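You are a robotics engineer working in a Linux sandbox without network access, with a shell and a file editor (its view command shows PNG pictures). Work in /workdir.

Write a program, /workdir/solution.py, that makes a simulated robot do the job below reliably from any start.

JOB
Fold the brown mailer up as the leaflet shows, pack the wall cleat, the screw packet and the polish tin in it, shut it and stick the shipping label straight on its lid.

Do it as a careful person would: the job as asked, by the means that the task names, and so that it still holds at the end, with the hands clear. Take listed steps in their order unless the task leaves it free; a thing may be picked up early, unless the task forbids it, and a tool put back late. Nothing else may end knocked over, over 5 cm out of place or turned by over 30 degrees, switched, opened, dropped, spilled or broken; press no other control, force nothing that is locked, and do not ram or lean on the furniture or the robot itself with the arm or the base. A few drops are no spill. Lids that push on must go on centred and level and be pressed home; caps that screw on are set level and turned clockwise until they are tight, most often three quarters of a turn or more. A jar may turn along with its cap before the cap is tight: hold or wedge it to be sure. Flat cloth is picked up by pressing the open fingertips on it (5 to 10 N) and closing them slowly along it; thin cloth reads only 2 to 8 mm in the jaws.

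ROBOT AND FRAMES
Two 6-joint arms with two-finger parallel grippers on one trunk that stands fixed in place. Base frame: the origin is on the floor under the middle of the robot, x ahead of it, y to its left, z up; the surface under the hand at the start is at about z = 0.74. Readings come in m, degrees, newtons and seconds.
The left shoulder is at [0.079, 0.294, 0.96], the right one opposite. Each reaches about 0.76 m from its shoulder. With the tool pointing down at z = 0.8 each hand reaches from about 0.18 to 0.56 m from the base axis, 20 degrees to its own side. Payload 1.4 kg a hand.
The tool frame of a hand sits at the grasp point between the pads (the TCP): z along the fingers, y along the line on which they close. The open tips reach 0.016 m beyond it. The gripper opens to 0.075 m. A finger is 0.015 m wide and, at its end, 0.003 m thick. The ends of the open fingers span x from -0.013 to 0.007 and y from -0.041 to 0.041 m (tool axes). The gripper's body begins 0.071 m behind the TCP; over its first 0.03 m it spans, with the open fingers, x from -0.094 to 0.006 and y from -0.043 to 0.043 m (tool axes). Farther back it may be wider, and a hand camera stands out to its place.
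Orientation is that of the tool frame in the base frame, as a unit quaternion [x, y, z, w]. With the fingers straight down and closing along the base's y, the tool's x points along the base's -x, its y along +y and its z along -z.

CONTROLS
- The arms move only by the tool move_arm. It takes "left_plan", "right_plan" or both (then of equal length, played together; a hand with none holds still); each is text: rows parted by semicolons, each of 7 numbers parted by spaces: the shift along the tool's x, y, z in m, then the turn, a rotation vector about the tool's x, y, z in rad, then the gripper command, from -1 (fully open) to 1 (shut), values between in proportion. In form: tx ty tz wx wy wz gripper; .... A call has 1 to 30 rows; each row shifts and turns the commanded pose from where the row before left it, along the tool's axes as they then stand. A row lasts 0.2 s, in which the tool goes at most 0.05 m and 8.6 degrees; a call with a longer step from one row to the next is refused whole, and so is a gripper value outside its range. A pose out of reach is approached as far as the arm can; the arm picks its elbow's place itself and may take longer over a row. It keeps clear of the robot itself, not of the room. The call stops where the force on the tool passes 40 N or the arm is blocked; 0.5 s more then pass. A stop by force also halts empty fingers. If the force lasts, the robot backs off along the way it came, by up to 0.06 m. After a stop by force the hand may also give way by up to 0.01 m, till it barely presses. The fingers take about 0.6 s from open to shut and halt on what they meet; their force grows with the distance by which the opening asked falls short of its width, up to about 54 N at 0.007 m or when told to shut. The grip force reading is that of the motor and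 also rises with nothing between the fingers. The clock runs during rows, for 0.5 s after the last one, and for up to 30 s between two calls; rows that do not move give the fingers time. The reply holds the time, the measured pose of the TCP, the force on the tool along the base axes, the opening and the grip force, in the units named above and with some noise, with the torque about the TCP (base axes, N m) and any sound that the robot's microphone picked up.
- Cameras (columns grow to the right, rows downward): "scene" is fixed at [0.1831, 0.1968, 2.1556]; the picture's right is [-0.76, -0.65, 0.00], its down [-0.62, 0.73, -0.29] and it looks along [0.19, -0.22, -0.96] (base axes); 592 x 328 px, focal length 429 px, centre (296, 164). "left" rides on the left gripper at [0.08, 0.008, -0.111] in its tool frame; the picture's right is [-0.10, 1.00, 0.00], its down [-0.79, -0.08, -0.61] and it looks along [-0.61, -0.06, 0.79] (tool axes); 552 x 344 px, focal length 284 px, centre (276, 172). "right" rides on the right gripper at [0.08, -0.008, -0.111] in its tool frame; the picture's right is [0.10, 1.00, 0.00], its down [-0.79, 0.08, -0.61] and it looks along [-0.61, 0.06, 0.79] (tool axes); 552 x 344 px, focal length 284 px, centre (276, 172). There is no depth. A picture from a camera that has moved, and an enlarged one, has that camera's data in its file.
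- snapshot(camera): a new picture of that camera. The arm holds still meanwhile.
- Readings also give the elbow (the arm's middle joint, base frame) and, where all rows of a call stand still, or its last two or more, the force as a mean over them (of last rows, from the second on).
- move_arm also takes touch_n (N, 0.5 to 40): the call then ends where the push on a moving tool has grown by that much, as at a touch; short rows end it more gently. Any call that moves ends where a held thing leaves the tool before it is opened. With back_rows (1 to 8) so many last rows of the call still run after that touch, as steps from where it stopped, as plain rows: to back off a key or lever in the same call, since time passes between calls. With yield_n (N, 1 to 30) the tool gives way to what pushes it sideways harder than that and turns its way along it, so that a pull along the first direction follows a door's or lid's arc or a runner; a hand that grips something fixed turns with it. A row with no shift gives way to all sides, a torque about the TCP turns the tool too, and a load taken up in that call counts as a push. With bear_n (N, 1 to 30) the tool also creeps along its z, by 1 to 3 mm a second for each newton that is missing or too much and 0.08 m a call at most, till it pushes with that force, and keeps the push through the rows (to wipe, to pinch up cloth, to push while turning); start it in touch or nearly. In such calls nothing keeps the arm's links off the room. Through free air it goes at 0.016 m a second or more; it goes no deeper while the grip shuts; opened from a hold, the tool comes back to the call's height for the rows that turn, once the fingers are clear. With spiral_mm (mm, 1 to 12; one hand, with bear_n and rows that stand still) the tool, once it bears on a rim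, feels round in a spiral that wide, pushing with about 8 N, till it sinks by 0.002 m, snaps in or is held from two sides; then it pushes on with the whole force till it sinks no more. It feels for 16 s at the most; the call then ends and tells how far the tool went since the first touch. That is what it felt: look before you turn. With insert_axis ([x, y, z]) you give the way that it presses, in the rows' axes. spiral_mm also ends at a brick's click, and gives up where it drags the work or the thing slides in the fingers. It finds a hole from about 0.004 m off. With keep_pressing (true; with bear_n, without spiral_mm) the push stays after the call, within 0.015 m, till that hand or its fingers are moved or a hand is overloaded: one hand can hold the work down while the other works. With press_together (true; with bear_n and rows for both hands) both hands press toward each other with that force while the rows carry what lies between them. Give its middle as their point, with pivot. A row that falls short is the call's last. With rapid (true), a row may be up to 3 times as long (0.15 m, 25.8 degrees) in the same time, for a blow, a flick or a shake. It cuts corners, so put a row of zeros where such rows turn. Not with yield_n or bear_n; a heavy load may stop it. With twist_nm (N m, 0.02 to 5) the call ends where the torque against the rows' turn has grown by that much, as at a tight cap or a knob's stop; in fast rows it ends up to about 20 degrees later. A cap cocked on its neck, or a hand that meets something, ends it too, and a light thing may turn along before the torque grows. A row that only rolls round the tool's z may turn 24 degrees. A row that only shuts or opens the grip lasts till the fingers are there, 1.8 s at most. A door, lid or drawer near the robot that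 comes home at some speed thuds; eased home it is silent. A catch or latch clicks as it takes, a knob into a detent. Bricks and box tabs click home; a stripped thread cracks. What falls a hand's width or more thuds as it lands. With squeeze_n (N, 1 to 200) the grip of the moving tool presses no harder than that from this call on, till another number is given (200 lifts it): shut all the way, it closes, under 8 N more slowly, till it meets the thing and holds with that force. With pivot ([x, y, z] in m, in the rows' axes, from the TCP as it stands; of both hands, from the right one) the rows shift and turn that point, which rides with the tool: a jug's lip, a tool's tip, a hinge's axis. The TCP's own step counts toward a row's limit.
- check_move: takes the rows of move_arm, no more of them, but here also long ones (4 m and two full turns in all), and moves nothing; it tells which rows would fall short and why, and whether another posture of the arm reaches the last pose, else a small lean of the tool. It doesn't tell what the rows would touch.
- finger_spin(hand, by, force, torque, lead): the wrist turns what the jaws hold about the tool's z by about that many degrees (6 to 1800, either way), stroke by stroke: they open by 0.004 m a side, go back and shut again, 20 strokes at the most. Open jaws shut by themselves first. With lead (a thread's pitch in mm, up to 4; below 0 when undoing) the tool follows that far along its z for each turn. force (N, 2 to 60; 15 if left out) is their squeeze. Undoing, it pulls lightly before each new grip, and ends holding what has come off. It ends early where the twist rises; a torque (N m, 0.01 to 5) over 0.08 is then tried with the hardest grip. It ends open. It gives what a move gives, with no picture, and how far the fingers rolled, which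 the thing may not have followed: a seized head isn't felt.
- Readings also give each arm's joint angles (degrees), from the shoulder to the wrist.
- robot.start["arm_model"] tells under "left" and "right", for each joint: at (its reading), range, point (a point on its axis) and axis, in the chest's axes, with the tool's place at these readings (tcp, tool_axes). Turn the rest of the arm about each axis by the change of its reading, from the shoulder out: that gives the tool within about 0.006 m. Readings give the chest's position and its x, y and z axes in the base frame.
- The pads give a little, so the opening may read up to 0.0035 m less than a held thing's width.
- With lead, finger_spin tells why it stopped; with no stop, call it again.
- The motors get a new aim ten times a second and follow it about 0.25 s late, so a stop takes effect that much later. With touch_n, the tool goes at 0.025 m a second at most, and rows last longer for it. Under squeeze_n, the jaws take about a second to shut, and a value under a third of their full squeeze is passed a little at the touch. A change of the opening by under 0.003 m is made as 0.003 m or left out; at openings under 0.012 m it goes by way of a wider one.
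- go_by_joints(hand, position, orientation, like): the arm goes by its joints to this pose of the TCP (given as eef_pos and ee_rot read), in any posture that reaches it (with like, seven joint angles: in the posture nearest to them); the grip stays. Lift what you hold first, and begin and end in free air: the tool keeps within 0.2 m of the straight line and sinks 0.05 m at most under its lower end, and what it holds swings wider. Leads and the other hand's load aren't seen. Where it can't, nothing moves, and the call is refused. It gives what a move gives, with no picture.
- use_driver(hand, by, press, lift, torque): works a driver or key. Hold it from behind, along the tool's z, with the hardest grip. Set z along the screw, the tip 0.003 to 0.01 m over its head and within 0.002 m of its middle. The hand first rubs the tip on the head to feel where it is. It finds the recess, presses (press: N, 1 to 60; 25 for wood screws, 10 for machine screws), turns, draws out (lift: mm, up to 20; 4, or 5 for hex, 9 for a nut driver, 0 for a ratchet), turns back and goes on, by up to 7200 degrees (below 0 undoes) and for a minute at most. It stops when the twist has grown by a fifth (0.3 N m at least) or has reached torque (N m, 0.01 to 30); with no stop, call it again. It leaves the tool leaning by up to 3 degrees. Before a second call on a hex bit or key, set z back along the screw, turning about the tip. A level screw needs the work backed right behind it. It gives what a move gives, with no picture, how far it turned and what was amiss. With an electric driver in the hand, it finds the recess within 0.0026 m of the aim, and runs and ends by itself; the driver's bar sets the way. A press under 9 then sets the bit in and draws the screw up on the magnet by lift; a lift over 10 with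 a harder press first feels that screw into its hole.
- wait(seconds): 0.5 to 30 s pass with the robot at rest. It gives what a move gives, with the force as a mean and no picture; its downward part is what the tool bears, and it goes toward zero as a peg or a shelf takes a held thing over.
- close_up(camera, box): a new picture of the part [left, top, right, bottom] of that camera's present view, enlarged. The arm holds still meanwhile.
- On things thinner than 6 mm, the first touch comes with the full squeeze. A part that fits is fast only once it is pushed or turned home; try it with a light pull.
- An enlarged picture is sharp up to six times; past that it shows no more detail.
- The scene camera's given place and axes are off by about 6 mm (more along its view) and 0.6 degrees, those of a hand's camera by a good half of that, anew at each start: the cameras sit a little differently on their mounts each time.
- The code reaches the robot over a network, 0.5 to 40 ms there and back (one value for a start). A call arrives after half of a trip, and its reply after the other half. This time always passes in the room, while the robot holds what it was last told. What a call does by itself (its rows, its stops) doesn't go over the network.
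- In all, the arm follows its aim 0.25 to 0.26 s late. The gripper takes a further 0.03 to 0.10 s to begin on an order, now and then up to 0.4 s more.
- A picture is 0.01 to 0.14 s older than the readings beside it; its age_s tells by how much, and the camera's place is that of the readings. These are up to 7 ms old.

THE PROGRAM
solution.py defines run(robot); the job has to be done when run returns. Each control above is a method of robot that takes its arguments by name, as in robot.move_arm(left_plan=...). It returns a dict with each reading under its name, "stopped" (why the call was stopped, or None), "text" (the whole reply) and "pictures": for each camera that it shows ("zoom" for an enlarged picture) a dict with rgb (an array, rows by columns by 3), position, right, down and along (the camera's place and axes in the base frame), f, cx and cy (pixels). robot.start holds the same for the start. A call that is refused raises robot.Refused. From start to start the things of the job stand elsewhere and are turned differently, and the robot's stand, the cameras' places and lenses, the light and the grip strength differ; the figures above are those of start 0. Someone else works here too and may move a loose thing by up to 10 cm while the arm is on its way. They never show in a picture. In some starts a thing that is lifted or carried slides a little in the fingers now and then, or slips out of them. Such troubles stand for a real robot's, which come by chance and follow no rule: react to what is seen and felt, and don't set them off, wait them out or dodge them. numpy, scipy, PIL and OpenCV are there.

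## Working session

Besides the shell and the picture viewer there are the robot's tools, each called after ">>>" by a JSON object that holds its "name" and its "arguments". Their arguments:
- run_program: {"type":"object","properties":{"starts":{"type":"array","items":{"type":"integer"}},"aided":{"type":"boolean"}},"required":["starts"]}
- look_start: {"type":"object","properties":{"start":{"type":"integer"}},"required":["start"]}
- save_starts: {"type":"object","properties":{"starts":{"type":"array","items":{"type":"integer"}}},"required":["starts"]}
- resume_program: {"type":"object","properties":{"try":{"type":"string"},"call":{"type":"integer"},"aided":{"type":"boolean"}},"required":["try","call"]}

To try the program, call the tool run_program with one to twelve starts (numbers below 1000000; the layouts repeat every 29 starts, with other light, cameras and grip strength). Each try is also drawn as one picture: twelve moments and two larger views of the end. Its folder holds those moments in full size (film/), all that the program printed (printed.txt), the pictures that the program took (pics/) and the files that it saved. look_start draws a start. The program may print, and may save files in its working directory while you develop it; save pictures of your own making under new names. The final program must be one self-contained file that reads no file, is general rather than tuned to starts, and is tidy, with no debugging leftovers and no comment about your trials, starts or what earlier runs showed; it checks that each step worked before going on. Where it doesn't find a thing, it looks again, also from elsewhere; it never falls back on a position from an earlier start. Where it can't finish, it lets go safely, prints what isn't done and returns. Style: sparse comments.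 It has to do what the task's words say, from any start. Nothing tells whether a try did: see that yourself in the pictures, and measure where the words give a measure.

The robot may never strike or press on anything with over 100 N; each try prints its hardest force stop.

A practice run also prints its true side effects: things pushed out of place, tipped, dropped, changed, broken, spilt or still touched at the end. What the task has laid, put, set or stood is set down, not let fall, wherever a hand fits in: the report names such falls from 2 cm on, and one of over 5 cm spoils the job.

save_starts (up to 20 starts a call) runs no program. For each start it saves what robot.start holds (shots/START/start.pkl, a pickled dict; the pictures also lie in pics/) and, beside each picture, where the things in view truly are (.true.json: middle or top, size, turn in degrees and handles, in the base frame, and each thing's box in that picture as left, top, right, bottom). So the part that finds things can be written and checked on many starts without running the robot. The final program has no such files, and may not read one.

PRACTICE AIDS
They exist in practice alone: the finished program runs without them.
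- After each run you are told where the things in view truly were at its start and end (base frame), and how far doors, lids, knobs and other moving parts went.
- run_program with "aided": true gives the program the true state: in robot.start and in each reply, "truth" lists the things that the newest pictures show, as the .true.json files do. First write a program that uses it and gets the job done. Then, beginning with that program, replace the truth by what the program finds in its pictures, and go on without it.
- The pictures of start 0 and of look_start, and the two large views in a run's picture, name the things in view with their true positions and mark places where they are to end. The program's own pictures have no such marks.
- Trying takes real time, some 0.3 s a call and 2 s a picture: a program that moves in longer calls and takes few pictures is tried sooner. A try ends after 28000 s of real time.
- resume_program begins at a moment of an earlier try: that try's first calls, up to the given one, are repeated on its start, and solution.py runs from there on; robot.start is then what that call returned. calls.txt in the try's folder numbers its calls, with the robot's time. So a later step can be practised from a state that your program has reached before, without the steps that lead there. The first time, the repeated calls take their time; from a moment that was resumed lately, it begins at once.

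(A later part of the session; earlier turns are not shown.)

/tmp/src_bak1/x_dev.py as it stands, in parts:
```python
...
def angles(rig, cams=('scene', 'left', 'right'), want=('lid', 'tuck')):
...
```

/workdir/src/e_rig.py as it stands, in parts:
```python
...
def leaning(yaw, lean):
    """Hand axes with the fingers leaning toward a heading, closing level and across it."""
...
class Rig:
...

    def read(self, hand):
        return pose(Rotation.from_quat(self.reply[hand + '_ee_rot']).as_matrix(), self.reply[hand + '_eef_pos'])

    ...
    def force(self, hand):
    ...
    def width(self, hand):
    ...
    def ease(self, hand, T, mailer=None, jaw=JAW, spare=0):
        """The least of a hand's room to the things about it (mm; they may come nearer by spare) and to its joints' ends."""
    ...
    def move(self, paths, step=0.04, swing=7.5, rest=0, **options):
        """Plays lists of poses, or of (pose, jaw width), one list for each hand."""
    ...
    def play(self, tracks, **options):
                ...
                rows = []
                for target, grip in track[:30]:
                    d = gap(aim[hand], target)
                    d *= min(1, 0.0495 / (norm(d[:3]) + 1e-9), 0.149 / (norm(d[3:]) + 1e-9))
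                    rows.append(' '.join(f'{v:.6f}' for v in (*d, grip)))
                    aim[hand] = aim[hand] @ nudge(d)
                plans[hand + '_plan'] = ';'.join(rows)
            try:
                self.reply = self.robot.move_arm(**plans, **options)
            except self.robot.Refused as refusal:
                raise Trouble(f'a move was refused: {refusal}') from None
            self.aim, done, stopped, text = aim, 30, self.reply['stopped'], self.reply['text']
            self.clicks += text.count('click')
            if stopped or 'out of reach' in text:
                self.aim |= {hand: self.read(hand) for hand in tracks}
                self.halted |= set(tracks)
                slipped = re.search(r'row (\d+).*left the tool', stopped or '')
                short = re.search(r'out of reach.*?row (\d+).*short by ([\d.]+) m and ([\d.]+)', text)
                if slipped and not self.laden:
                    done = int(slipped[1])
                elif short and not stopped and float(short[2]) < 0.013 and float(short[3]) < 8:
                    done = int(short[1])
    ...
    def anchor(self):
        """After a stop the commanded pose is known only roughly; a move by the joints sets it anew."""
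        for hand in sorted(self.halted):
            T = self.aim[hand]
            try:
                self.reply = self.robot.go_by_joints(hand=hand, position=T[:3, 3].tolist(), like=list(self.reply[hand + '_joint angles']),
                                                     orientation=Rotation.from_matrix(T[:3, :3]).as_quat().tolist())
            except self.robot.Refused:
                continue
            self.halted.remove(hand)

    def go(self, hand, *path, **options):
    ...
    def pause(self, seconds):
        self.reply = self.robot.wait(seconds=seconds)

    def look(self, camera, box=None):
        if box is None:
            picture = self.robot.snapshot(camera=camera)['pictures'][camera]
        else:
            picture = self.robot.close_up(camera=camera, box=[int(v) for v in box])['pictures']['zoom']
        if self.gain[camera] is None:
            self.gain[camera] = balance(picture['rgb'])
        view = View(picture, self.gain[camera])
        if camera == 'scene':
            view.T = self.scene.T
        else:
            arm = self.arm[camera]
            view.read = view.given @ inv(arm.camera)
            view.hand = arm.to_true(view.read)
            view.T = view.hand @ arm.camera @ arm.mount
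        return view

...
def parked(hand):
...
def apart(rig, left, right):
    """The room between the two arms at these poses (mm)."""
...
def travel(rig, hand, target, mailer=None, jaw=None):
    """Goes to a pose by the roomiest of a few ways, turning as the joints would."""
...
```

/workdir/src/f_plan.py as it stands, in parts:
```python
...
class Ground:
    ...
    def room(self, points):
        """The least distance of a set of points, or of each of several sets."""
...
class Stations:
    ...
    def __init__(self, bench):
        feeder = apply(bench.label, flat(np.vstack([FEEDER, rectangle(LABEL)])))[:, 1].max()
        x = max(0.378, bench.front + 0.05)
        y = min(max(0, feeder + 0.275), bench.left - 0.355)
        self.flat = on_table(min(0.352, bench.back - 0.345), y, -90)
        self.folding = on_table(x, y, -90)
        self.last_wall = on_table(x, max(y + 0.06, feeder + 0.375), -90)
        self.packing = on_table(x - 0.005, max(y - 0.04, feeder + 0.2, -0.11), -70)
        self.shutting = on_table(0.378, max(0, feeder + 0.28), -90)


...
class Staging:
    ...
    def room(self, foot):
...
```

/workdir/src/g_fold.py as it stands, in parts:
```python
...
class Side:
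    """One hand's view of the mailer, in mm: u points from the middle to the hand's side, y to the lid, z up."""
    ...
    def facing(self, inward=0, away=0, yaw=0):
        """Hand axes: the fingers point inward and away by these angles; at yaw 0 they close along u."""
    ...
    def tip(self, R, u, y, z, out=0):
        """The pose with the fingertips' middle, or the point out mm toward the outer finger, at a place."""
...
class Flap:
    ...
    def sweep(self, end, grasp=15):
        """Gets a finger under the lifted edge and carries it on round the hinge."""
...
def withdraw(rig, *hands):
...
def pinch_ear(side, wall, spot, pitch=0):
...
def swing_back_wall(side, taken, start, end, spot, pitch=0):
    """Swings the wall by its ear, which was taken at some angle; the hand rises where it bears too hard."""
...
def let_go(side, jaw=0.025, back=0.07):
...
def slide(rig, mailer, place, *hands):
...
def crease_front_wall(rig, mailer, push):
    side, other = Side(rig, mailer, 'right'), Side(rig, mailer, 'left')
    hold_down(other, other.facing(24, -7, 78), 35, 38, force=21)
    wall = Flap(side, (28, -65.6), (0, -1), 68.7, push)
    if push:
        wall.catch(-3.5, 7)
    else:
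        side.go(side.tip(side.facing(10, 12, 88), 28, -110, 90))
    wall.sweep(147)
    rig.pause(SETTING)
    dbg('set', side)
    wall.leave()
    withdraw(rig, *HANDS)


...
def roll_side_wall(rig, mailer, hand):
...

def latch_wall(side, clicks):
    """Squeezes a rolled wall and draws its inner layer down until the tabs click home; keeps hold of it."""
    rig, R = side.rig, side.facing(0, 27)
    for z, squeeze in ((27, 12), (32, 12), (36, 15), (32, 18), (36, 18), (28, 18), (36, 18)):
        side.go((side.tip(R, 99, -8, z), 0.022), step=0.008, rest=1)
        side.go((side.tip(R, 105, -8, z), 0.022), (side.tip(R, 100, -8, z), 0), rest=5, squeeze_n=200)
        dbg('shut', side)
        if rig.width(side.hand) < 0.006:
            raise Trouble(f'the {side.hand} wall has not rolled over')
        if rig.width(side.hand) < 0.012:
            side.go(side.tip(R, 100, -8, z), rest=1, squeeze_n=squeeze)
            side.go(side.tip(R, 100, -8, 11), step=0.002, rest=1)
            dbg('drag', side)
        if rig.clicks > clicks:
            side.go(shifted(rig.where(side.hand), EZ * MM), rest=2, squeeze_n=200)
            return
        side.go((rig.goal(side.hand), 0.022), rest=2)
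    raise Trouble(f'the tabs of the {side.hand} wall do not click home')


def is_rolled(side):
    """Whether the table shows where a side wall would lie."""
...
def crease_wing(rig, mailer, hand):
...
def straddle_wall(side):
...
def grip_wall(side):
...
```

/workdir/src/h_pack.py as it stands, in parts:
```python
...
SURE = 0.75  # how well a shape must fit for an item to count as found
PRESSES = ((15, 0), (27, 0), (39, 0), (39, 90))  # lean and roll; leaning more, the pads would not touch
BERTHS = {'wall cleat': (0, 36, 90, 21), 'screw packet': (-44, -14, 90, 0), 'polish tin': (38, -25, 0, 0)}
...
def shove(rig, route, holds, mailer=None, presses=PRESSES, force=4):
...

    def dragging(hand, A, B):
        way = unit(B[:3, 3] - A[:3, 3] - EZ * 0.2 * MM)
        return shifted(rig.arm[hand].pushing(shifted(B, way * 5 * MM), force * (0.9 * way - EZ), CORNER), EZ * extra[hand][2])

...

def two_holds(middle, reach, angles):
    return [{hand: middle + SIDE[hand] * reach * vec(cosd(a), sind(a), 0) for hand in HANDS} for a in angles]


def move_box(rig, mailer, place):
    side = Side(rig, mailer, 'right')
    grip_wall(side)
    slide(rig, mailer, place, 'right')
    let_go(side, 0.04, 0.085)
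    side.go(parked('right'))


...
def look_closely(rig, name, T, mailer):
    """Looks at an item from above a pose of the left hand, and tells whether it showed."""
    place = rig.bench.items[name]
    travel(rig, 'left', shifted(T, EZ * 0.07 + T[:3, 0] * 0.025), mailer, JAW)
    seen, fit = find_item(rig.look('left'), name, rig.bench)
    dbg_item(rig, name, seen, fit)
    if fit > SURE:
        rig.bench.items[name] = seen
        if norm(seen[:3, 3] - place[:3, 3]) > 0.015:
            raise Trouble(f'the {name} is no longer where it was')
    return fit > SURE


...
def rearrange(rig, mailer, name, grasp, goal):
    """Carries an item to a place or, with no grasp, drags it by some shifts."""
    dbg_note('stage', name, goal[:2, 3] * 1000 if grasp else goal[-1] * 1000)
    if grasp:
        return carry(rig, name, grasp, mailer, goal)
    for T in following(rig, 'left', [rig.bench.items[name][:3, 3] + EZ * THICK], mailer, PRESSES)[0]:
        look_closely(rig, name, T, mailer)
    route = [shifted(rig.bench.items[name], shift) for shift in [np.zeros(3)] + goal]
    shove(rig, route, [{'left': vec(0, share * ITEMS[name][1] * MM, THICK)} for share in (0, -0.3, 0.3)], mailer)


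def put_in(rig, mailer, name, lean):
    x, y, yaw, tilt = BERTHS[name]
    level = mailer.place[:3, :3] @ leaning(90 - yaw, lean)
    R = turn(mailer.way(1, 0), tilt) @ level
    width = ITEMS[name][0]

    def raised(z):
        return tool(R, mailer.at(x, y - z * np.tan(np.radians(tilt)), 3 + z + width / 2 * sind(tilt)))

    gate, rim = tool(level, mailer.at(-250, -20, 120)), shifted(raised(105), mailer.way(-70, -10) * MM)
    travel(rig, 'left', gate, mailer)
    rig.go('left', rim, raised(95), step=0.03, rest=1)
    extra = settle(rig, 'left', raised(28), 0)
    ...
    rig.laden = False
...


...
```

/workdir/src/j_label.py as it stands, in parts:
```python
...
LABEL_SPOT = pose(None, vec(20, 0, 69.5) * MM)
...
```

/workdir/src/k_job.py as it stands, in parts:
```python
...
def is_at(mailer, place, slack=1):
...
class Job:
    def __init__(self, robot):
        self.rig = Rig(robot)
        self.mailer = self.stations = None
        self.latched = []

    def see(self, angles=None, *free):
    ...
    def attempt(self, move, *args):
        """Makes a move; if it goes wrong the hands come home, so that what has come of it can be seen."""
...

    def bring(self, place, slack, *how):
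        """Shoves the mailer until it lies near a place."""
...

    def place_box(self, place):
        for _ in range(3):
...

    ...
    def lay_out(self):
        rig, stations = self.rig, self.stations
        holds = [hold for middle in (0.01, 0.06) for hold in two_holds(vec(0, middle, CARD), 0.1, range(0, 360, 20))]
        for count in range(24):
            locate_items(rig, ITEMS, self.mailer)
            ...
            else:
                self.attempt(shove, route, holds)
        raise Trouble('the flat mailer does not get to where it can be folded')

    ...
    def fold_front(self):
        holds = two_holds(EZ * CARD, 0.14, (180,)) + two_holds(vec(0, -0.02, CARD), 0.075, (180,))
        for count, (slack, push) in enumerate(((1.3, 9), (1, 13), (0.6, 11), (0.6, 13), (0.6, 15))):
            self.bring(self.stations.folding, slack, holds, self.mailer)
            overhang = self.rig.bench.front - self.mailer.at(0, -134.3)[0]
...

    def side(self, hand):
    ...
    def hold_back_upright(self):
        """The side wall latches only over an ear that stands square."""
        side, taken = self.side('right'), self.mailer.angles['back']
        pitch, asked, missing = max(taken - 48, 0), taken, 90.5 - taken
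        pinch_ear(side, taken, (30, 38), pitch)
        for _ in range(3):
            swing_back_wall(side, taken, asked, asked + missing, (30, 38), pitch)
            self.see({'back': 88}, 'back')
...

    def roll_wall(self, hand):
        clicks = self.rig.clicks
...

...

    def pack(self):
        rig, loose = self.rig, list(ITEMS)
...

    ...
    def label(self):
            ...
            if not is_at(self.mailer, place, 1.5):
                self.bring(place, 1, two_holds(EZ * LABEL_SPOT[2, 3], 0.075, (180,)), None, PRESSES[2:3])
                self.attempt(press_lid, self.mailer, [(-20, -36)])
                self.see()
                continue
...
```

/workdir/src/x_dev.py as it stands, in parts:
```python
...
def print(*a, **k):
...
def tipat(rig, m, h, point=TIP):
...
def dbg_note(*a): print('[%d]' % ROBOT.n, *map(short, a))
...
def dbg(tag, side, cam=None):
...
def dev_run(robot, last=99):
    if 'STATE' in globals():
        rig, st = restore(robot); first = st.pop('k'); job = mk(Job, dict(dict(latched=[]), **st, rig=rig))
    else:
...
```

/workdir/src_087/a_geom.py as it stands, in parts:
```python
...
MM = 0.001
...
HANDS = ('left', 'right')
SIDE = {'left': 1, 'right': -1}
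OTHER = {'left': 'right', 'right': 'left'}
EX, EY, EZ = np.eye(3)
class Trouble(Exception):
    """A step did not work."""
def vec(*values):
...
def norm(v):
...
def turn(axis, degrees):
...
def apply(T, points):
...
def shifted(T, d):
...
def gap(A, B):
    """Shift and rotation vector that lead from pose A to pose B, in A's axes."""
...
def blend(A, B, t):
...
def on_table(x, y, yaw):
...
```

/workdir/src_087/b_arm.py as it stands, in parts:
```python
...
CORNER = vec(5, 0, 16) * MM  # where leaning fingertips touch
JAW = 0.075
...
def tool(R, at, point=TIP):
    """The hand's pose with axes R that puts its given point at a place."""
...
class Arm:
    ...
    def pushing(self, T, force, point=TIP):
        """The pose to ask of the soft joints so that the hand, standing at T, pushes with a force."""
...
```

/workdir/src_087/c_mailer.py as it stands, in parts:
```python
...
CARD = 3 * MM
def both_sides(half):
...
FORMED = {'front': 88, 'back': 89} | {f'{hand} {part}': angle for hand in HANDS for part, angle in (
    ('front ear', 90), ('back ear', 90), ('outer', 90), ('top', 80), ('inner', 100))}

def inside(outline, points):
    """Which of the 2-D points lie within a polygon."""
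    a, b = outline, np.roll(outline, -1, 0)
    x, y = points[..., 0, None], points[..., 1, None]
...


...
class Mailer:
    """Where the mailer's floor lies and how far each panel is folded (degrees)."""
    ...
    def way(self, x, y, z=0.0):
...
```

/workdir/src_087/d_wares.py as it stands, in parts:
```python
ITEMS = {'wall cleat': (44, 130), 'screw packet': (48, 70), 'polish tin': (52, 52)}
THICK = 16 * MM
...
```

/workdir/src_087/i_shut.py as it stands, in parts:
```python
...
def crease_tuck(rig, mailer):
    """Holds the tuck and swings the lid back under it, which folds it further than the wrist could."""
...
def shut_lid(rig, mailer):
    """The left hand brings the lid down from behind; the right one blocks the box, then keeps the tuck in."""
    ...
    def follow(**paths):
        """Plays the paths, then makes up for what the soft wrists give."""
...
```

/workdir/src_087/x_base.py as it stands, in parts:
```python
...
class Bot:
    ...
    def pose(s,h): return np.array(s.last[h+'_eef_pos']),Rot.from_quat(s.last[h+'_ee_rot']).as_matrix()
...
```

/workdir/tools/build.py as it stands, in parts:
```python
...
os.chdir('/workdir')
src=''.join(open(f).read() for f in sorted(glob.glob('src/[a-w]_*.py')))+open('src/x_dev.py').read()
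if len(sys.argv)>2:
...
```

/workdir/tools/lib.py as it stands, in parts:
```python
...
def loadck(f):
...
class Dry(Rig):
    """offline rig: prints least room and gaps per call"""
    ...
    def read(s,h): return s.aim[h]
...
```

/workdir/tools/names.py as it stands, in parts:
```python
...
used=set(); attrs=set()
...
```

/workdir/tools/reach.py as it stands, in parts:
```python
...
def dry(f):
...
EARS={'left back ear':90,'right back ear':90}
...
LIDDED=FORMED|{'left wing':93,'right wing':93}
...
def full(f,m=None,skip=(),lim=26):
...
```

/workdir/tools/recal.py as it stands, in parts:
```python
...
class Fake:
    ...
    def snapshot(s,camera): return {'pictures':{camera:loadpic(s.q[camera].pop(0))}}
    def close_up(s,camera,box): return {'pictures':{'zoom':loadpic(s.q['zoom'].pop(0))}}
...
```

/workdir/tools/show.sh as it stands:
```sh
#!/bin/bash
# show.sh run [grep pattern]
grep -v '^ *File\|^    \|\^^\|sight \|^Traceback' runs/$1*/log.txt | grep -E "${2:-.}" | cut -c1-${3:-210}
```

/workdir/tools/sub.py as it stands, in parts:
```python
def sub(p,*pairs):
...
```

```bash
cd /workdir && cat > /tmp/d1.py <<'E'
exec(open('/workdir/tools/lib.py').read())
for run,(x,y,h) in (('088_start4',(231,339,93)),('088_start14',(228,311,39))):
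    import glob
    d=glob.glob('runs/'+run+'*')[0]
    rig,st=loadck(d+'/ck_1.pkl'); m=st['mailer']
    place=on_table(x*MM,y*MM,h); rig.bench.items={'wall cleat':place}
    print(run,rig.bench.front,rig.bench.left)
    for sh in (0,-0.3,0.3,-0.42,0.42):
        p=apply(place,vec(0,sh*0.13,THICK))
        print(sh,p[:2]*1000,[(lean,yaw,round(rig.ease('left',tool(leaning(yaw,lean),p,CORNER),m,0))) for lean in (2,8,15) for yaw in (-80,-50,-20,10,40)])
E
python3 /tmp/d1.py; tools/show.sh 088_start4 . | tail -30 | cut -c1-150; tools/show.sh 088_start14 . | tail -20 | cut -c1-150
```

```text
088_start4 0.16000000000000006 0.39000000000000123
0 [231. 339.] [(2, -80, 5), (2, -50, 3), (2, -20, 3), (2, 10, 3), (2, 40, 3), (8, -80, -6), (8, -50, -8), (8, -20, -8), (8, 10, -8), (8, 40, -8), (15, -80, -20), (15, -50, -21), (15, -20, -21), (15, 10, -21), (15, 40, -21)]
-0.3 [269.9 341. ] [(2, -80, 3), (2, -50, 13), (2, -20, 13), (2, 10, 12), (2, 40, 3), (8, -80, -8), (8, -50, 2), (8, -20, 2), (8, 10, 1), (8, 40, 9), (15, -80, -20), (15, -50, -9), (15, -20, -8), (15, 10, -10), (15, 40, 6)]
0.3 [192.1 337. ] [(2, -80, -15), (2, -50, -7), (2, -20, 3), (2, 10, 3), (2, 40, -2), (8, -80, -16), (8, -50, -12), (8, -20, -8), (8, 10, -8), (8, 40, -8), (15, -80, -20), (15, -50, -21), (15, -20, -21), (15, 10, -21), (15, 40, -21)]
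-0.42 [285.5 341.9] [(2, -80, 2), (2, -50, 12), (2, -20, 28), (2, 10, 27), (2, 40, 2), (8, -80, -9), (8, -50, 1), (8, -20, 18), (8, 10, 17), (8, 40, 8), (15, -80, -20), (15, -50, -10), (15, -20, 7), (15, 10, 6), (15, 40, 15)]
0.42 [176.5 336.1] [(2, -80, -26), (2, -50, -22), (2, -20, -4), (2, 10, 3), (2, 40, -17), (8, -80, -27), (8, -50, -27), (8, -20, -12), (8, 10, -8), (8, 40, -24), (15, -80, -29), (15, -50, -29), (15, -20, -21), (15, 10, -21), (15, 40, -29)]
088_start14 0.16500000000000006 0.4400000000000013
0 [228. 311.] [(2, -80, 21), (2, -50, 3), (2, -20, 3), (2, 10, 3), (2, 40, 3), (8, -80, 19), (8, -50, -8), (8, -20, -8), (8, 10, -8), (8, 40, -8), (15, -80, 17), (15, -50, -21), (15, -20, -21), (15, 10, -21), (15, 40, -21)]
-0.3 [252.5 280.7] [(2, -80, 45), (2, -50, 14), (2, -20, 3), (2, 10, 3), (2, 40, 5), (8, -80, 43), (8, -50, 7), (8, -20, -8), (8, 10, -8), (8, 40, -3), (15, -80, 41), (15, -50, 0), (15, -20, -21), (15, 10, -21), (15, 40, -12)]
0.3 [203.5 341.3] [(2, -80, -4), (2, -50, 3), (2, -20, 3), (2, 10, 3), (2, 40, 3), (8, -80, -5), (8, -50, -8), (8, -20, -8), (8, 10, -8), (8, 40, -8), (15, -80, -7), (15, -50, -21), (15, -20, -21), (15, 10, -21), (15, 40, -21)]
-0.42 [262.4 268.6] [(2, -80, 55), (2, -50, 24), (2, -20, 5), (2, 10, 4), (2, 40, 15), (8, -80, 53), (8, -50, 17), (8, -20, -5), (8, 10, -6), (8, 40, 7), (15, -80, 51), (15, -50, 8), (15, -20, -16), (15, 10, -17), (15, 40, -2)]
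0.42 [193.6 353.4] [(2, -80, -13), (2, -50, -5), (2, -20, 3), (2, 10, 3), (2, 40, 0), (8, -80, -15), (8, -50, -11), (8, -20, -8), (8, 10, -8), (8, 40, -8), (15, -80, -16), (15, -50, -21), (15, -20, -21), (15, 10, -21), (15, 40, -21)]
[531]   packet 0.89 [438.3 224.5] 112 | [437. 225. 748.] 112.0
[531]   sh tin 0.91 [390.4 345.4] 87 | [393. 343. 748.] -48.0
[534]    cleat 0 False | [231. 339. 748.] 93.0
[537]    cleat 0.73 [230.9 336. ] 92 | [231. 339. 748.] 93.0
[540]    cleat 0.88 [241.1 342.5] 92 | [231. 339. 748.] 93.0
[541] seen [293.2 -34.3] -84.3 0.85 | (292 -35 -84 0) 
[541] stage wall cleat [ 40. -20.   0.]
Looking again, as no hand reaches the thing to slide it
[551] tight travel left 11.8
[554]    cleat 0.74 [232.3 336.3] 93 | [231. 339. 748.] 93.0
[554]   packet 0.88 [438.4 224.4] 112 | [437. 225. 748.] 112.0
[554]   sh tin 0.91 [391.  345.6] 117 | [393. 343. 748.] -48.0
[557]    cleat 0 False | [231. 339. 748.] 93.0
[560]    cleat 0.74 [231.8 336. ] 92 | [231. 339. 748.] 93.0
[563]    cleat 0.88 [240.7 342.6] 92 | [231. 339. 748.] 93.0
[564] seen [293.2 -34.3] -84.3 0.85 | (292 -35 -84 0) 
[564] stage wall cleat [ 40. -20.   0.]
Looking again, as no hand reaches the thing to slide it
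[574] tight travel left 11.8
[577]    cleat 0.74 [232.1 336.2] 93 | [231. 339. 748.] 93.0
[577]   packet 0.88 [438.4 224.4] 112 | [437. 225. 748.] 112.0
[577]   sh tin 0.90 [390.2 345.5] 86 | [393. 343. 748.] -48.0
[580]    cleat 0 False | [231. 339. 748.] 93.0
[583]    cleat 0.74 [232.1 336.2] 93 | [231. 339. 748.] 93.0
[586]    cleat 0.88 [241.1 343. ] 93 | [231. 339. 748.] 93.0
[587] seen [293.2 -34.3] -84.3 0.85 | (292 -35 -84 0) 
[587] stage wall cleat [ 40. -20.   0.]
Looking again, as no hand reaches the thing to slide it
<run_path>.Trouble: the flat mailer does not get to where it can be folded
(292 -35 -84 0) 
[133]    cleat 0.81 [228.3 310. ] 39 | [228. 311. 748.] -141.0
[133]   packet 0.92 [505.2 372.6] 121 | [509. 370. 748.] -59.0
[133]   sh tin 0.85 [509.9 191.3] 121 | [509. 192. 748.] -177.0
[134] seen [339.   50.8] -116.0 0.94 | (339 52 -116 0) 
[134] stage wall cleat [40. 20.  0.]
Looking again, as no hand reaches the thing to slide it
[137]    cleat 0.81 [228.2 309.9] 40 | [228. 311. 748.] -141.0
[137]   packet 0.92 [505.1 372.6] 121 | [509. 370. 748.] -59.0
[137]   sh tin 0.84 [510.3 191.1] 101 | [509. 192. 748.] -177.0
[138] seen [339.   50.8] -116.0 0.94 | (339 52 -116 0) 
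[138] stage wall cleat [40. 20.  0.]
Looking again, as no hand reaches the thing to slide it
[141]    cleat 0.81 [228.1 309.9] 39 | [228. 311. 748.] -141.0
[141]   packet 0.92 [505.1 372.7] 120 | [509. 370. 748.] -59.0
[141]   sh tin 0.84 [510.3 191.1] 101 | [509. 192. 748.] -177.0
[142] seen [339.   50.8] -116.0 0.94 | (339 52 -116 0) 
[142] stage wall cleat [40. 20.  0.]
Looking again, as no hand reaches the thing to slide it
<run_path>.Trouble: the flat mailer does not get to where it can be folded
(339 52 -116 0) 
```

```bash
cd /workdir && for d in runs/088_start* runs/087_start*; do echo "== $d"; sed -n '/^CK 3/,/^CK 5/p' $d/log.txt | grep -E 'seen|drag|HEARD|STOPPED' | grep -E 'front=|drag|HEARD|STOPPED' | sed -E 's/.*(front=[-0-9]+)( back=[-0-9]+)? \|.*(front=[-0-9]+).*/S:\1 T:\3/; s/.*\|.*(front=[-0-9]+).*/T:\1/; s/.*drag (.).*/drag\1/; s/.*HEARD.*/click/; s/.*STOPPED.*/STOP/' | tr '\n' ' ' | sed 's/front=//g' | cut -c1-200; echo; done
```

```text
== runs/088_start10
[228] seen [380.   -2.3] -87.0 0.89 27 back=42 | (380 -3 -87 0) Lbe=90 [238] seen [379.9  -2.1] -86.8 0.85 87 | (380 -3 -87 0) Lbe=90 Lfe=-22 Rfe=-22 T:85 STOP click dragl T:88 STOP click dragr T:89 

== runs/088_start11
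[401] seen [378.6  -4.6] -85.4 0.84 84 | (377 -2 -86 0) Lbe=89 Lfe=-8 Rfe=-8 T:85 click STOP T:88 T:88 dragl dragl dragl dragl dragl dragl dragl T:88 T:88 dragl dragl dragl dragl dragl dragl dragl T:8

== runs/088_start14

== runs/088_start17
S:81 T:85 T:85 T:85 T:85 STOP click dragl T:87 STOP click dragr T:89 

== runs/088_start2
[233] seen [381.7  -3.5] -84.7 0.59 83 | (381 -4 -84 0) Lbe=89 Lfe=-5 Rfe=-5 T:85 click dragl T:87 click dragr 

== runs/088_start20
[205] seen [384.7  -7. ] -86.8 0.84 27 back=45 | (384 -8 -86 0) Lbe=89 [215] seen [384.3  -7.1] -86.6 0.81 83 | (384 -8 -86 0) Lbe=89 Lfe=-21 Rfe=-21 T:86 click dragl T:87 click dragr 

== runs/088_start23
[292] seen [377.1  -2.3] -88.0 0.65 28 back=42 | (377 -2 -88 0) Lbe=90 [302] seen [376.9  -2.3] -88.0 0.66 74 | (377 -2 -88 0) Lbe=90 Lfe=-19 Rfe=-19 T:85 T:85 click dragl T:88 click dragr T:89 

== runs/088_start3
[183] seen [375.2 -20.8] -85.3 0.57 84 | (374 -18 -85 0) Lfe=-7 Rbe=91 Rfe=-7 T:85 click dragl T:88 click dragr T:89 

== runs/088_start4

== runs/088_start5

== runs/088_start7
[205] seen [384.9  -5.4] -84.0 0.78 82 | (385 -6 -84 0) Lbe=89 T:83 dragl dragl dragl dragl dragl dragl dragl T:84 T:85 T:87 T:84 T:85 T:86 T:84 T:84 T:85 T:87 

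== runs/088_start8
[247] seen [380.1  -4.4] -84.3 0.62 81 | (378 -6 -84 0) Lbe=89 T:83 click dragl T:88 click dragr T:89 

== runs/087_start0
[186] seen [380.6  -2.7] -85.7 0.61 69 | (380 0 -86 0) Lbe=89 Rbe=91 T:84 STOP click dragl T:88 click dragr T:89 

== runs/087_start1
[180] seen [382.8  -3.5] -85.1 0.76 83 | (382 -4 -85 0) Lbe=89 T:83 STOP click dragl T:87 STOP click dragr T:89 

== runs/087_start12
[153] seen [385.8  -2.6] -85.3 0.78 86 | (384 -3 -85 0) Lbe=89 Lfe=-10 Rfe=-10 T:84 click dragl T:88 click dragr 

== runs/087_start14
[237] seen [381.4  -4. ] -88.0 0.81 28 back=42 | (381 -3 -88 0) Lbe=90 [247] seen [381.3  -3.9] -87.9 0.79 83 | (381 -3 -88 0) Lbe=90 Lfe=-16 Rfe=-16 T:86 click dragl T:87 click dragr T:89 

== runs/087_start17
S:66 T:85 T:82 T:86 T:84 T:84 dragl dragl dragl T:84 T:84 T:85 T:85 T:85 T:85 T:84 

== runs/087_start20
[208] seen [376.2  -5.9] -88.5 0.88 28 back=44 | (376 -6 -88 0) Rbe=91 [218] seen [376.5  -6. ] -88.4 0.81 83 | (376 -6 -88 0) Lbe=90 Lfe=-20 Rfe=-20 T:85 click dragl T:87 click dragr T:89 

== runs/087_start23
[339] seen [381.5   2.2] -88.4 0.66 28 back=45 | (381 2 -88 0) Lbe=90 [350] seen [381.3   1.8] -88.3 0.69 73 | (381 2 -88 0) Lbe=90 Lfe=-14 Rfe=-14 T:85 dragl dragl dragl T:85 T:85 T:85 

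== runs/087_start25
[189] seen [375.   -4.2] -88.1 0.87 28 back=45 | (373 -5 -88 0) Lbe=90 [199] seen [374.6  -4.5] -88.0 0.83 87 | (373 -5 -88 0) Lbe=90 Lfe=-13 Rfe=-13 T:85 STOP click dragl T:88 STOP click dragr T:89 

== runs/087_start28
[169] seen [386.9  17.8] -85.8 0.63 84 | (385 17 -85 0) Lbe=90 Lfe=-4 Rfe=-4 T:84 STOP click dragl T:88 T:88 T:88 dragr dragr dragr T:88 T:88 click dragr 

== runs/087_start4
STOP [240] seen [364.9   9.9] -90.5 0.69 -0 | (364 10 -90 0) Lbe=89 [271] seen [388.4  10.8] -88.3 0.68 28 back=27 | (387 11 -88 0)  [282] seen [388.7  10.6] -88.1 0.61 86 | (387 11 -88 0) Lfe=-13 Rfe

== runs/087_start6
[450] seen [376.  -19.5] -87.3 0.58 85 | (375 -18 -87 0) Lbe=91 Lfe=-11 Rbe=91 Rfe=-11 T:85 click dragl T:86 click dragr T:89 

== runs/087_start9
[167] seen [378.1  -0.5] -85.8 0.68 85 | (376 0 -86 0) Lbe=89 Lfe=-9 Rfe=-9 T:86 click dragl T:88 click dragr 
```

```bash
cd /workdir && cat runs/08[78]_start*/log.txt | grep HEARD | sed -E 's/\[[0-9]+\]//' | sort | uniq -c | sort -rn | head -20; cat runs/08[78]_start*/log.txt | grep STOPPED | sed -E 's/\[[0-9]+\]//; s/[0-9.]+/N/g' | sort | uniq -c | sort -rn | head; cat runs/08[78]_start*/log.txt | grep 'Looking again' | sed -E 's/[0-9.]+/N/g' | sort | uniq -c | sort -rn | head -30
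```

```text
     33    HEARD heard: click, click
      7    STOPPED stopped in row N (left hand): the held thing left the tool; the commanded pose is now the measured one
      7    STOPPED stopped in row N (left hand): the force on the tool passed its limit at N N (the readings are from after the stop); the commanded pose is now the measured one
      4    STOPPED stopped in row N (right hand): the held thing left the tool; the commanded pose is now the measured one
      2    STOPPED stopped in row N (right hand): the force on the tool passed its limit at N N (the readings are from after the stop); the commanded pose is now the measured one
     48 Looking again, as no hand reaches the thing to slide it
      7 Looking again, as the tabs of the left wall do not click home
      7 Looking again, as the left wall has not rolled over
      7 Looking again, as stopped in row N (left hand): the force on the tool passed its limit at N N (the readings are from after the stop); the commanded pose is now the measured one
      3 Looking again, as the right hand has not got the back ear
      3 Looking again, as the left hand has not got the front ear flat on its wall
      3 Looking again, as a pose was out of reach
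      2 Looking again, as the tabs of the right wall do not click home
      2 Looking again, as stopped in row N (right hand): the force on the tool passed its limit at N N (the readings are from after the stop); the commanded pose is now the measured one
      1 Looking again, as the wall cleat is not firmly in the fingers
      1 Looking again, as the screw packet is no longer where it was
      1 Looking again, as the lid does not go all the way down
      1 Looking again, as the left hand has not got the wing flat on the lid
      1 Looking again, as the fingers do not get down round the screw packet
      1 Looking again, as stopped in row N (left hand): the held thing left the tool; the commanded pose is now the measured one
```

```bash
cd /workdir && cp -r src src_088 && cat > /tmp/e1.py <<'E'
exec(open('/workdir/tools/sub.py').read())
# clicks
sub('e_rig.py',
("""    def read(self, hand):
        return pose(Rotation""","""    def call(self, control, **arguments):
        reply = getattr(self.robot, control)(**arguments)
        self.clicks += reply['text'].count('click')
        return reply

    def read(self, hand):
        return pose(Rotation"""),
("self.reply = self.robot.move_arm(**plans, **options)","self.reply = self.call('move_arm', **plans, **options)"),
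("            self.clicks += text.count('click')\n",""),
("""                self.reply = self.robot.go_by_joints(hand=hand, position=T[:3, 3].tolist(), like=list(self.reply[hand + '_joint angles']),
                                                     orientation=Rotation.from_matrix(T[:3, :3]).as_quat().tolist())""",
"""                self.reply = self.call('go_by_joints', hand=hand, like=list(self.reply[hand + '_joint angles']),
                                       position=T[:3, 3].tolist(), orientation=Rotation.from_matrix(T[:3, :3]).as_quat().tolist())"""),
("self.reply = self.robot.wait(seconds=seconds)","self.reply = self.call('wait', seconds=seconds)"),
("self.robot.snapshot(camera=camera)","self.call('snapshot', camera=camera)"),
("self.robot.close_up(camera=camera, box=","self.call('close_up', camera=camera, box="))
sub('g_fold.py',
("wall.sweep(147)","wall.sweep(154)"),
("""def latch_wall(side, clicks):
    \"\"\"Squeezes a rolled wall and draws its inner layer down until the tabs click home; keeps hold of it.\"\"\"
    rig, R = side.rig, side.facing(0, 27)
""","""def latch_wall(side, is_latched):
    \"\"\"Squeezes a rolled wall and draws its inner layer down until the tabs click home; keeps hold of it.\"\"\"
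    rig, R = side.rig, side.facing(0, 27)
"""),
("""        if rig.width(side.hand) < 0.012:
            side.go(side.tip(R, 100, -8, z), rest=1, squeeze_n=squeeze)
            side.go(side.tip(R, 100, -8, 11), step=0.002, rest=1)
            dbg('drag', side)
        if rig.clicks > clicks:
""","""        if rig.width(side.hand) < 0.012:
            side.go(side.tip(R, 100, -8, z), rest=1, squeeze_n=squeeze)
            for low in (z - 7, z - 12, 11):
                if is_latched() or rig.force(side.hand)[2] > 27:
                    break
                side.go(side.tip(R, 100, -8, low), step=0.002, rest=2)
                dbg('drag', side)
        if is_latched():
"""))
sub('k_job.py',
("        self.latched = []\n","        self.clicks = 0\n"),
("""        pitch, asked, missing = max(taken - 48, 0), taken, 90.5 - taken
        pinch_ear(side, taken, (30, 38), pitch)
        for _ in range(3):
            swing_back_wall(side, taken, asked, asked + missing, (30, 38), pitch)""",
"""        pitch, asked, missing = taken - 50, taken, 90.5 - taken
        pinch_ear(side, taken, (36, 38), pitch)
        for _ in range(3):
            swing_back_wall(side, taken, asked, asked + missing, (36, 38), pitch)"""))
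between('k_job.py','    def roll_wall(self, hand):','    def pack(self):','''    def latched(self):
        """The hands whose walls are home; each wall has two tabs that click."""
        return HANDS[:(self.rig.clicks - self.clicks + 1) // 2]

    def roll_wall(self, hand):
        if self.mailer.angles[f'{hand} outer']:
            straddle_wall(self.side(hand))
        else:
            roll_side_wall(self.rig, self.mailer, hand)
        latch_wall(self.side(hand), lambda: hand in self.latched())
        self.mailer.angles |= side_wall(hand)
        let_go(self.side(OTHER[hand]))
        withdraw(self.rig, OTHER[hand])

    def roll_walls(self, rig):
        """Rolls the side walls that are not latched yet; one hand steadies the box while the other works."""
        if self.latched():
            grip_wall(self.side('left'))
        else:
            self.hold_back_upright()
            self.roll_wall('left')
        slide(rig, self.mailer, self.stations.last_wall, 'left')
        self.see({'back': 89, 'front': 88})
        self.roll_wall('right')
        slide(rig, self.mailer, self.stations.packing, 'right')
        let_go(self.side('right'), 0.04, 0.085)
        rig.go('right', parked('right'))

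    def fold_sides(self):
        self.clicks = self.rig.clicks
        for _ in range(6):
            self.attempt(self.roll_walls)
            if self.latched() == HANDS:
                self.see(FORMED, 'lid')
                return self.place_box(self.stations.packing)
            self.see(side_wall('left') | {'back': 86} if self.latched() else {}, 'back')
            hand = HANDS[len(self.latched())]
            rolled = is_rolled(self.side(hand))
            self.see(side_wall(hand, rolled) | {'back': 86 if rolled or self.latched() else 45}, 'back')
        raise Trouble('the side walls do not get rolled in')

''')
sub('c_mailer.py',("""

def inside(outline, points):""","""

def side_wall(hand, rolled=True):
    return {f'{hand} {part}': FORMED[f'{hand} {part}'] * rolled for part in ('outer', 'top', 'inner')}


def inside(outline, points):"""))
sub('x_dev.py',("dict(latched=[])","dict(clicks=0)"))
sub('f_plan.py',("self.shutting = on_table(0.378, max(0, feeder + 0.28), -90)","self.shutting = on_table(0.378, min(max(0, feeder + 0.28), bench.left - 0.33), -90)"))
# shove
between('h_pack.py','PRESSES = ','    def dragging(hand','''PRESSES = ((15, 0), (3, 0), (27, 0), (39, 0), (39, 90))  # lean and roll; leaning more, the pads would not touch
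OUTLYING = [vec(x, y, 3) * MM for x, y in both_sides([(131, -100), (138, 0), (205, 0), (131, 100), (118, 200)])]
BERTHS = {'wall cleat': (0, 36, 90, 21), 'screw packet': (-44, -14, 90, 0), 'polish tin': (38, -25, 0, 0)}


def following(rig, hand, points, mailer):
    """The longest run of poses, all leaning alike, that puts a hand's shut fingers on these points; and its merit."""
    points = list(itertools.takewhile(lambda point: point[0] > rig.bench.front + 0.015, points))
    best = ([], 0)
    for yaw, (lean, roll) in itertools.product((-20, -50, 10, -80), PRESSES):
        poses = [tool(leaning(SIDE[hand] * yaw, lean) @ turn(EZ, SIDE[hand] * roll), point, CORNER) for point in points]
        rooms = list(itertools.takewhile(lambda room: room > 7, (rig.ease(hand, T, mailer, 0) for T in poses)))
        merit = min(rooms + [36]) / 12 - abs(lean - 15) / 30 - abs(roll) / 90 - 0.5
        if len(rooms) + merit > len(best[0]) + best[1]:
            best = (poses[:len(rooms)], merit)
    return best


def shove(rig, route, spots, holds, mailer=None, force=4):
    """Presses fingertips on a thing and slides it along as much of a route as they can follow.

    Each of the holds picks one of the spots on the thing for the left hand, or one for either hand; the best is used."""
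    runs = {(hand, k): following(rig, hand, [apply(T, spots[k]) for T in route], mailer)
            for hand, k in {pick for hold in holds for pick in zip(HANDS, hold)}}
    best = (-np.inf, None)
    for hold in holds:
        paths, merits = zip(*[runs[pick] for pick in zip(HANDS, hold)])
        stages = list(itertools.takewhile(lambda poses: len(poses) == 1 or apart(rig, *poses) > 30, zip(*paths)))
        score = len(stages) + min(merits) - (100 * norm(spots[hold[0]][:2]) if len(hold) == 1 else 0)
        if len(stages) > 1 and score > best[0]:
            best = (score, dict(zip(HANDS, zip(*stages))))
    paths = best[1]
    if paths is None:
        raise Trouble('no hand reaches the thing to slide it')

''')
between('h_pack.py','def two_holds(','def move_box(','''def shove_blank(rig, route, spots, mailer=None):
    """Slides the unformed mailer with both hands, well apart so that it turns with them."""
    holds = [(i, k) for i, k in itertools.permutations(range(len(spots)), 2) if 0.14 < norm(spots[i] - spots[k]) < 0.34]
    shove(rig, route, spots, holds, mailer)


def between(start, end):
    count = 3 + int(norm(gap(start, end) * (1, 1, 0, 0, 0, 0.1)) / 0.015)
    return [blend(start, end, t) for t in np.linspace(0, 1, count)]


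def push_box(rig, mailer, place):
    """Clamps the shut box between the fingertips of both hands and slides it to a place."""
    def clamp(*stages, **options):
        def on(side, u, z, force=0):
            return rig.arm[side.hand].pushing(side.tip(side.facing(25, 10), u, 0, z), side.mailer.way(-side.s * force, 0)), 0

        rig.move({hand: [on(Side(rig, Mailer(at), hand), *stage) for at, *stage in stages] for hand in HANDS}, **options)
        dbg_note('clamp', *[(tipat(rig, Mailer(stages[-1][0]), h), rig.force(h)) for h in HANDS])

    start = mailer.place
    clamp((start, 150, 110), (start, 125, 38), rest=1)
    clamp((start, 108, 38), (start, 108, 38, 7), step=0.006, rest=2)
    clamp(*[(at, 108, 38, 7) for at in between(start, place)], step=0.01, swing=3, rest=2)
    clamp((place, 125, 38), (place, 150, 110), step=0.015)
    rig.move({hand: [(parked(hand), JAW)] for hand in HANDS})


''')
between('h_pack.py',"    for T in following(rig, 'left', [rig.bench.items[name][:3, 3]","\n\ndef put_in(",'''    spots = [vec(0, share * ITEMS[name][1] * MM, THICK) for share in (0, -0.3, 0.3, -0.38, 0.38)]
    for T in [T for spot in spots for T in following(rig, 'left', [apply(rig.bench.items[name], spot)], mailer)[0]][:1]:
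        look_closely(rig, name, T, mailer)
    route = [shifted(rig.bench.items[name], shift) for shift in [np.zeros(3)] + goal]
    shove(rig, route, spots, [(k,) for k in range(len(spots))], mailer)
''')
sub('h_pack.py',("""    travel(rig, 'left', shifted(T, EZ * 0.07 + T[:3, 0] * 0.025), mailer, JAW)
""","""    views = [shifted(T, EZ * 0.07 + T[:3, 0] * back) for back in (0.025, 0, -0.025)]
    travel(rig, 'left', max(views, key=lambda view: min(rig.arm['left'].room(view), 2)), mailer, JAW)
"""))
between('k_job.py','    def bring(self','    def place_box','''    def bring(self, place, slack):
        """Shoves the half folded mailer until it lies near a place."""
        spots = [vec(x, y, 3) * MM for x, y in both_sides([(140, 0), (75, -20)])]
        for _ in range(4):
            if not is_at(self.mailer, place, slack):
                self.attempt(shove_blank, between(self.mailer.place, place), spots, self.mailer)
                self.see()

''')
sub('k_job.py',
("        holds = [hold for middle in (0.01, 0.06) for hold in two_holds(vec(0, middle, CARD), 0.1, range(0, 360, 20))]\n",""),
("self.attempt(shove, route, holds)","self.attempt(shove_blank, route, OUTLYING)"),
("        holds = two_holds(EZ * CARD, 0.14, (180,)) + two_holds(vec(0, -0.02, CARD), 0.075, (180,))\n",""),
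("self.bring(self.stations.folding, slack, holds, self.mailer)","self.bring(self.stations.folding, slack)"),
("""                self.bring(place, 1, two_holds(EZ * LABEL_SPOT[2, 3], 0.075, (180,)), None, PRESSES[2:3])
                self.attempt(press_lid, self.mailer, [(-20, -36)])
""","""                self.attempt(push_box, self.mailer, place)
"""))
E
python3 /tmp/e1.py && python3 tools/build.py src/x1.py && python3 tools/names.py; cat /tmp/r1.py; cat /tmp/t3.py
```

```text
undefined STATE in restore
unused ['run']
exec(open('/workdir/tools/reach.py').read())
for x,y in ((0.378,0),(0.366,0),(0.372,0.06),(0.378,-0.06),(0.39,-0.12)):
    m=Mailer(on_table(x,y,-90),EARS|{'back':43,'lid':-10})
    print(x,y,'ease',full(lambda D: ease_front_wall(D,m),None),'|',dry(lambda D: ease_front_wall(D,m)))
    print('   crease0',full(lambda D: crease_front_wall(D,m,0),m,('front','left front ear','right front ear','floor')),'|',dry(lambda D: crease_front_wall(D,m,0)))
    print('   crease9',full(lambda D: crease_front_wall(D,m,9),m,('front','left front ear','right front ear','floor')),'|',dry(lambda D: crease_front_wall(D,m,9)))
    m=Mailer(m.place,UP)
    for h in HANDS: print('   ear',h,full(lambda D: crease_front_ear(D,m,h),m,('left front ear','right front ear','floor')),'|',dry(lambda D: crease_front_ear(D,m,h)))
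exec(open('/workdir/tools/lib.py').read())
LB=pickle.load(open('/tmp/lb.pkl','rb'))
D=Dry(quiet=True)
for n,(b,st) in sorted(LB.items()):
    D.bench=mk(Bench,b); tried=[]; out=[]
    for k in range(3):
        try: pinch,take,lay,spot,place=plan_label(D,D.bench.label,st['shutting'],tried)
        except Trouble as e: out.append('NONE'); break
        P=pinch.lifting(D.bench.label,take)
        out.append('%d %d t%d l%d f%d %s e%d'%(pinch.roll,pinch.lean,take,lay,heading(spot),'' if place is st['shutting'] else '(%d %d %d)'%(*(place[:2,3]*1000),heading(place)),min(D.ease('right',T,None,j) for T,j in P)))
        tried.append((pinch.roll,pinch.lean,take))
    print(n,(D.bench.label[:2,3]*1000).round(),round(heading(D.bench.label)),' | '.join(out),flush=True)
```

```bash
cd /workdir && cat > /tmp/r2.py <<'E'
exec(open('/workdir/tools/reach.py').read())
dbg_note=lambda *a:None
tipat=lambda *a:None
SHUT=LIDDED|{'lid':91,'back':91,'tuck':90}
for y0 in (0,0.06,-0.095):
  m=Mailer(on_table(0.378,y0,-90),SHUT)
  for x in (0.38,0.43):
    for y in (0,-0.05):
        print(y0,x,y,' | '.join('%d: %s %s'%(yaw,dry(lambda D: push_box(D,m,on_table(x,y0+y,yaw))),full(lambda D: push_box(D,m,on_table(x,y0+y,yaw)),None)) for yaw in (-70,-50,-110)))
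for x,y in ((0.378,0),(0.39,-0.12)):
    m=Mailer(on_table(x,y,-90),EARS|{'back':43,'lid':-10})
    print('   crease9',full(lambda D: crease_front_wall(D,m,9),m,('front','left front ear','right front ear','floor')),'|',dry(lambda D: crease_front_wall(D,m,9)))
    def hb(D):
        side=Side(D,m,'right'); pinch_ear(side,43,(36,38),-7); swing_back_wall(side,43,43,91,(36,38),-7)
    print('hold',dry(hb),full(hb,None))
for y in (0,-0.095):
    m=Mailer(on_table(0.378,y,-90),FORMED|{'lid':0})
    for h in HANDS: print(y,'wing',h,dry(lambda D: crease_wing(D,m,h)),full(lambda D: crease_wing(D,m,h),None))
    m=Mailer(m.place,LIDDED)
    print(y,'tuck',dry(lambda D: crease_tuck(D,m)),full(lambda D: crease_tuck(D,m),None))
    Dry.force=lambda s,h:vec(0,0,5)
    try: print(y,'shut',dry(lambda D: shut_lid(D,m)),full(lambda D: shut_lid(D,m),None))
    except Exception as e: print(repr(e))
E
python3 /tmp/r2.py
```

```text
0 0.38 0 -70: l 13@5 +3  r 13@5 +3   | -50: l 13@5 +3  r 12@4 +3  l:body=11@4 r:room=12@4 | -110: l 13@5 +3  r 13@5 +3  
0 0.38 -0.05 -70: l 13@5 +3  r 13@5 +3   | -50: l 13@5 +3  r 12@4 +3  l:body=11@4 r:room=12@4 | -110: l 13@5 +3  r 13@5 +3  
0 0.43 0 -70: l 13@5 +3  r 13@5 +3   | -50: l 13@5 +3  r -5@4 far r:room=-5@4 | -110: l 13@5 +3  r 13@5 +3  
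0 0.43 -0.05 -70: l 13@5 +3  r 13@5 +3   | -50: l 13@5 +3  r -7@4 +3  r:room=-7@4 | -110: l 13@5 +3  r 13@5 +3  
0.06 0.38 0 -70: l 13@5 +3  r 13@5 +3   | -50: l 13@5 +3  r  7@4 far l:body=11@4 r:room=7@4 | -110: l 13@5 +3  r 13@5 +3  
0.06 0.38 -0.05 -70: l 13@5 +3  r 13@5 +3   | -50: l 13@5 +3  r 12@4 +3  l:body=11@4 r:room=12@4 | -110: l 13@5 +3  r 13@5 +3  
0.06 0.43 0 -70: l 13@5 +3  r 13@5 +3   | -50: l 13@5 +3  r -5@4 far r:room=-5@4 | -110: l 13@5 +3  r 13@5 +3  
0.06 0.43 -0.05 -70: l 13@5 +3  r 13@5 +3   | -50: l 13@5 +3  r -5@4 far r:room=-5@4 | -110: l 13@5 +3  r 13@5 +3  
-0.095 0.38 0 -70: l 13@5 +3  r 13@5 +3   | -50: l 13@5 +3  r 10@4 +3  l:body=11@4 r:room=10@4 | -110: l 13@5 +3  r 13@5 +3  
-0.095 0.38 -0.05 -70: l 13@5 +3  r 13@5 +3   | -50: l 13@5 +3  r  7@4 +3  l:body=11@4 r:room=7@4 | -110: l 13@5 +3  r 13@5 +3  
-0.095 0.43 0 -70: l 13@5 +3  r 13@5 +3   | -50: l 13@5 +3  r -9@4 +3  r:room=-9@4 | -110: l 13@5 +3  r 13@5 +3  
-0.095 0.43 -0.05 -70: l 13@5 +3  r 13@5 +3   | -50: l 13@5 +3  r-12@4 +3  r:room=-12@4 | -110: l 13@5 +3  r 13@5 +3  
   crease9 l:table=14@5 arms=17@14 l:left back ear=-1@5 r:body=25@8 | l 13@16+3  r 13@16+3 
hold r  4@1 +3  r:room=4@1
   crease9 l:room=1@1 l:table=5@5 arms=17@14 l:left back ear=-1@5 | l  1@1 far r 13@16+3 
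hold r 11@1 +3  r:room=11@1
0 wing left l 13@11+3  r 13@14+3  
0 wing right l 13@14+3  r 13@11+3  
0 tuck l 13@15+3  r 12@12+2  arms=22@10 r:room=12@12
0 shut l 13@13+3  r 13@12+3  r:body=11@5
-0.095 wing left l 13@11+3  r -4@1 +3  r:room=-4@1
-0.095 wing right l 13@14+3  r -9@4 +3  r:room=-9@4
-0.095 tuck l 13@15+3  r -1@12+2  arms=22@10 r:room=-1@12
-0.095 shut l -5@1 far r  8@1 +2  l:room=-5@1 r:room=8@1 r:body=11@5
```

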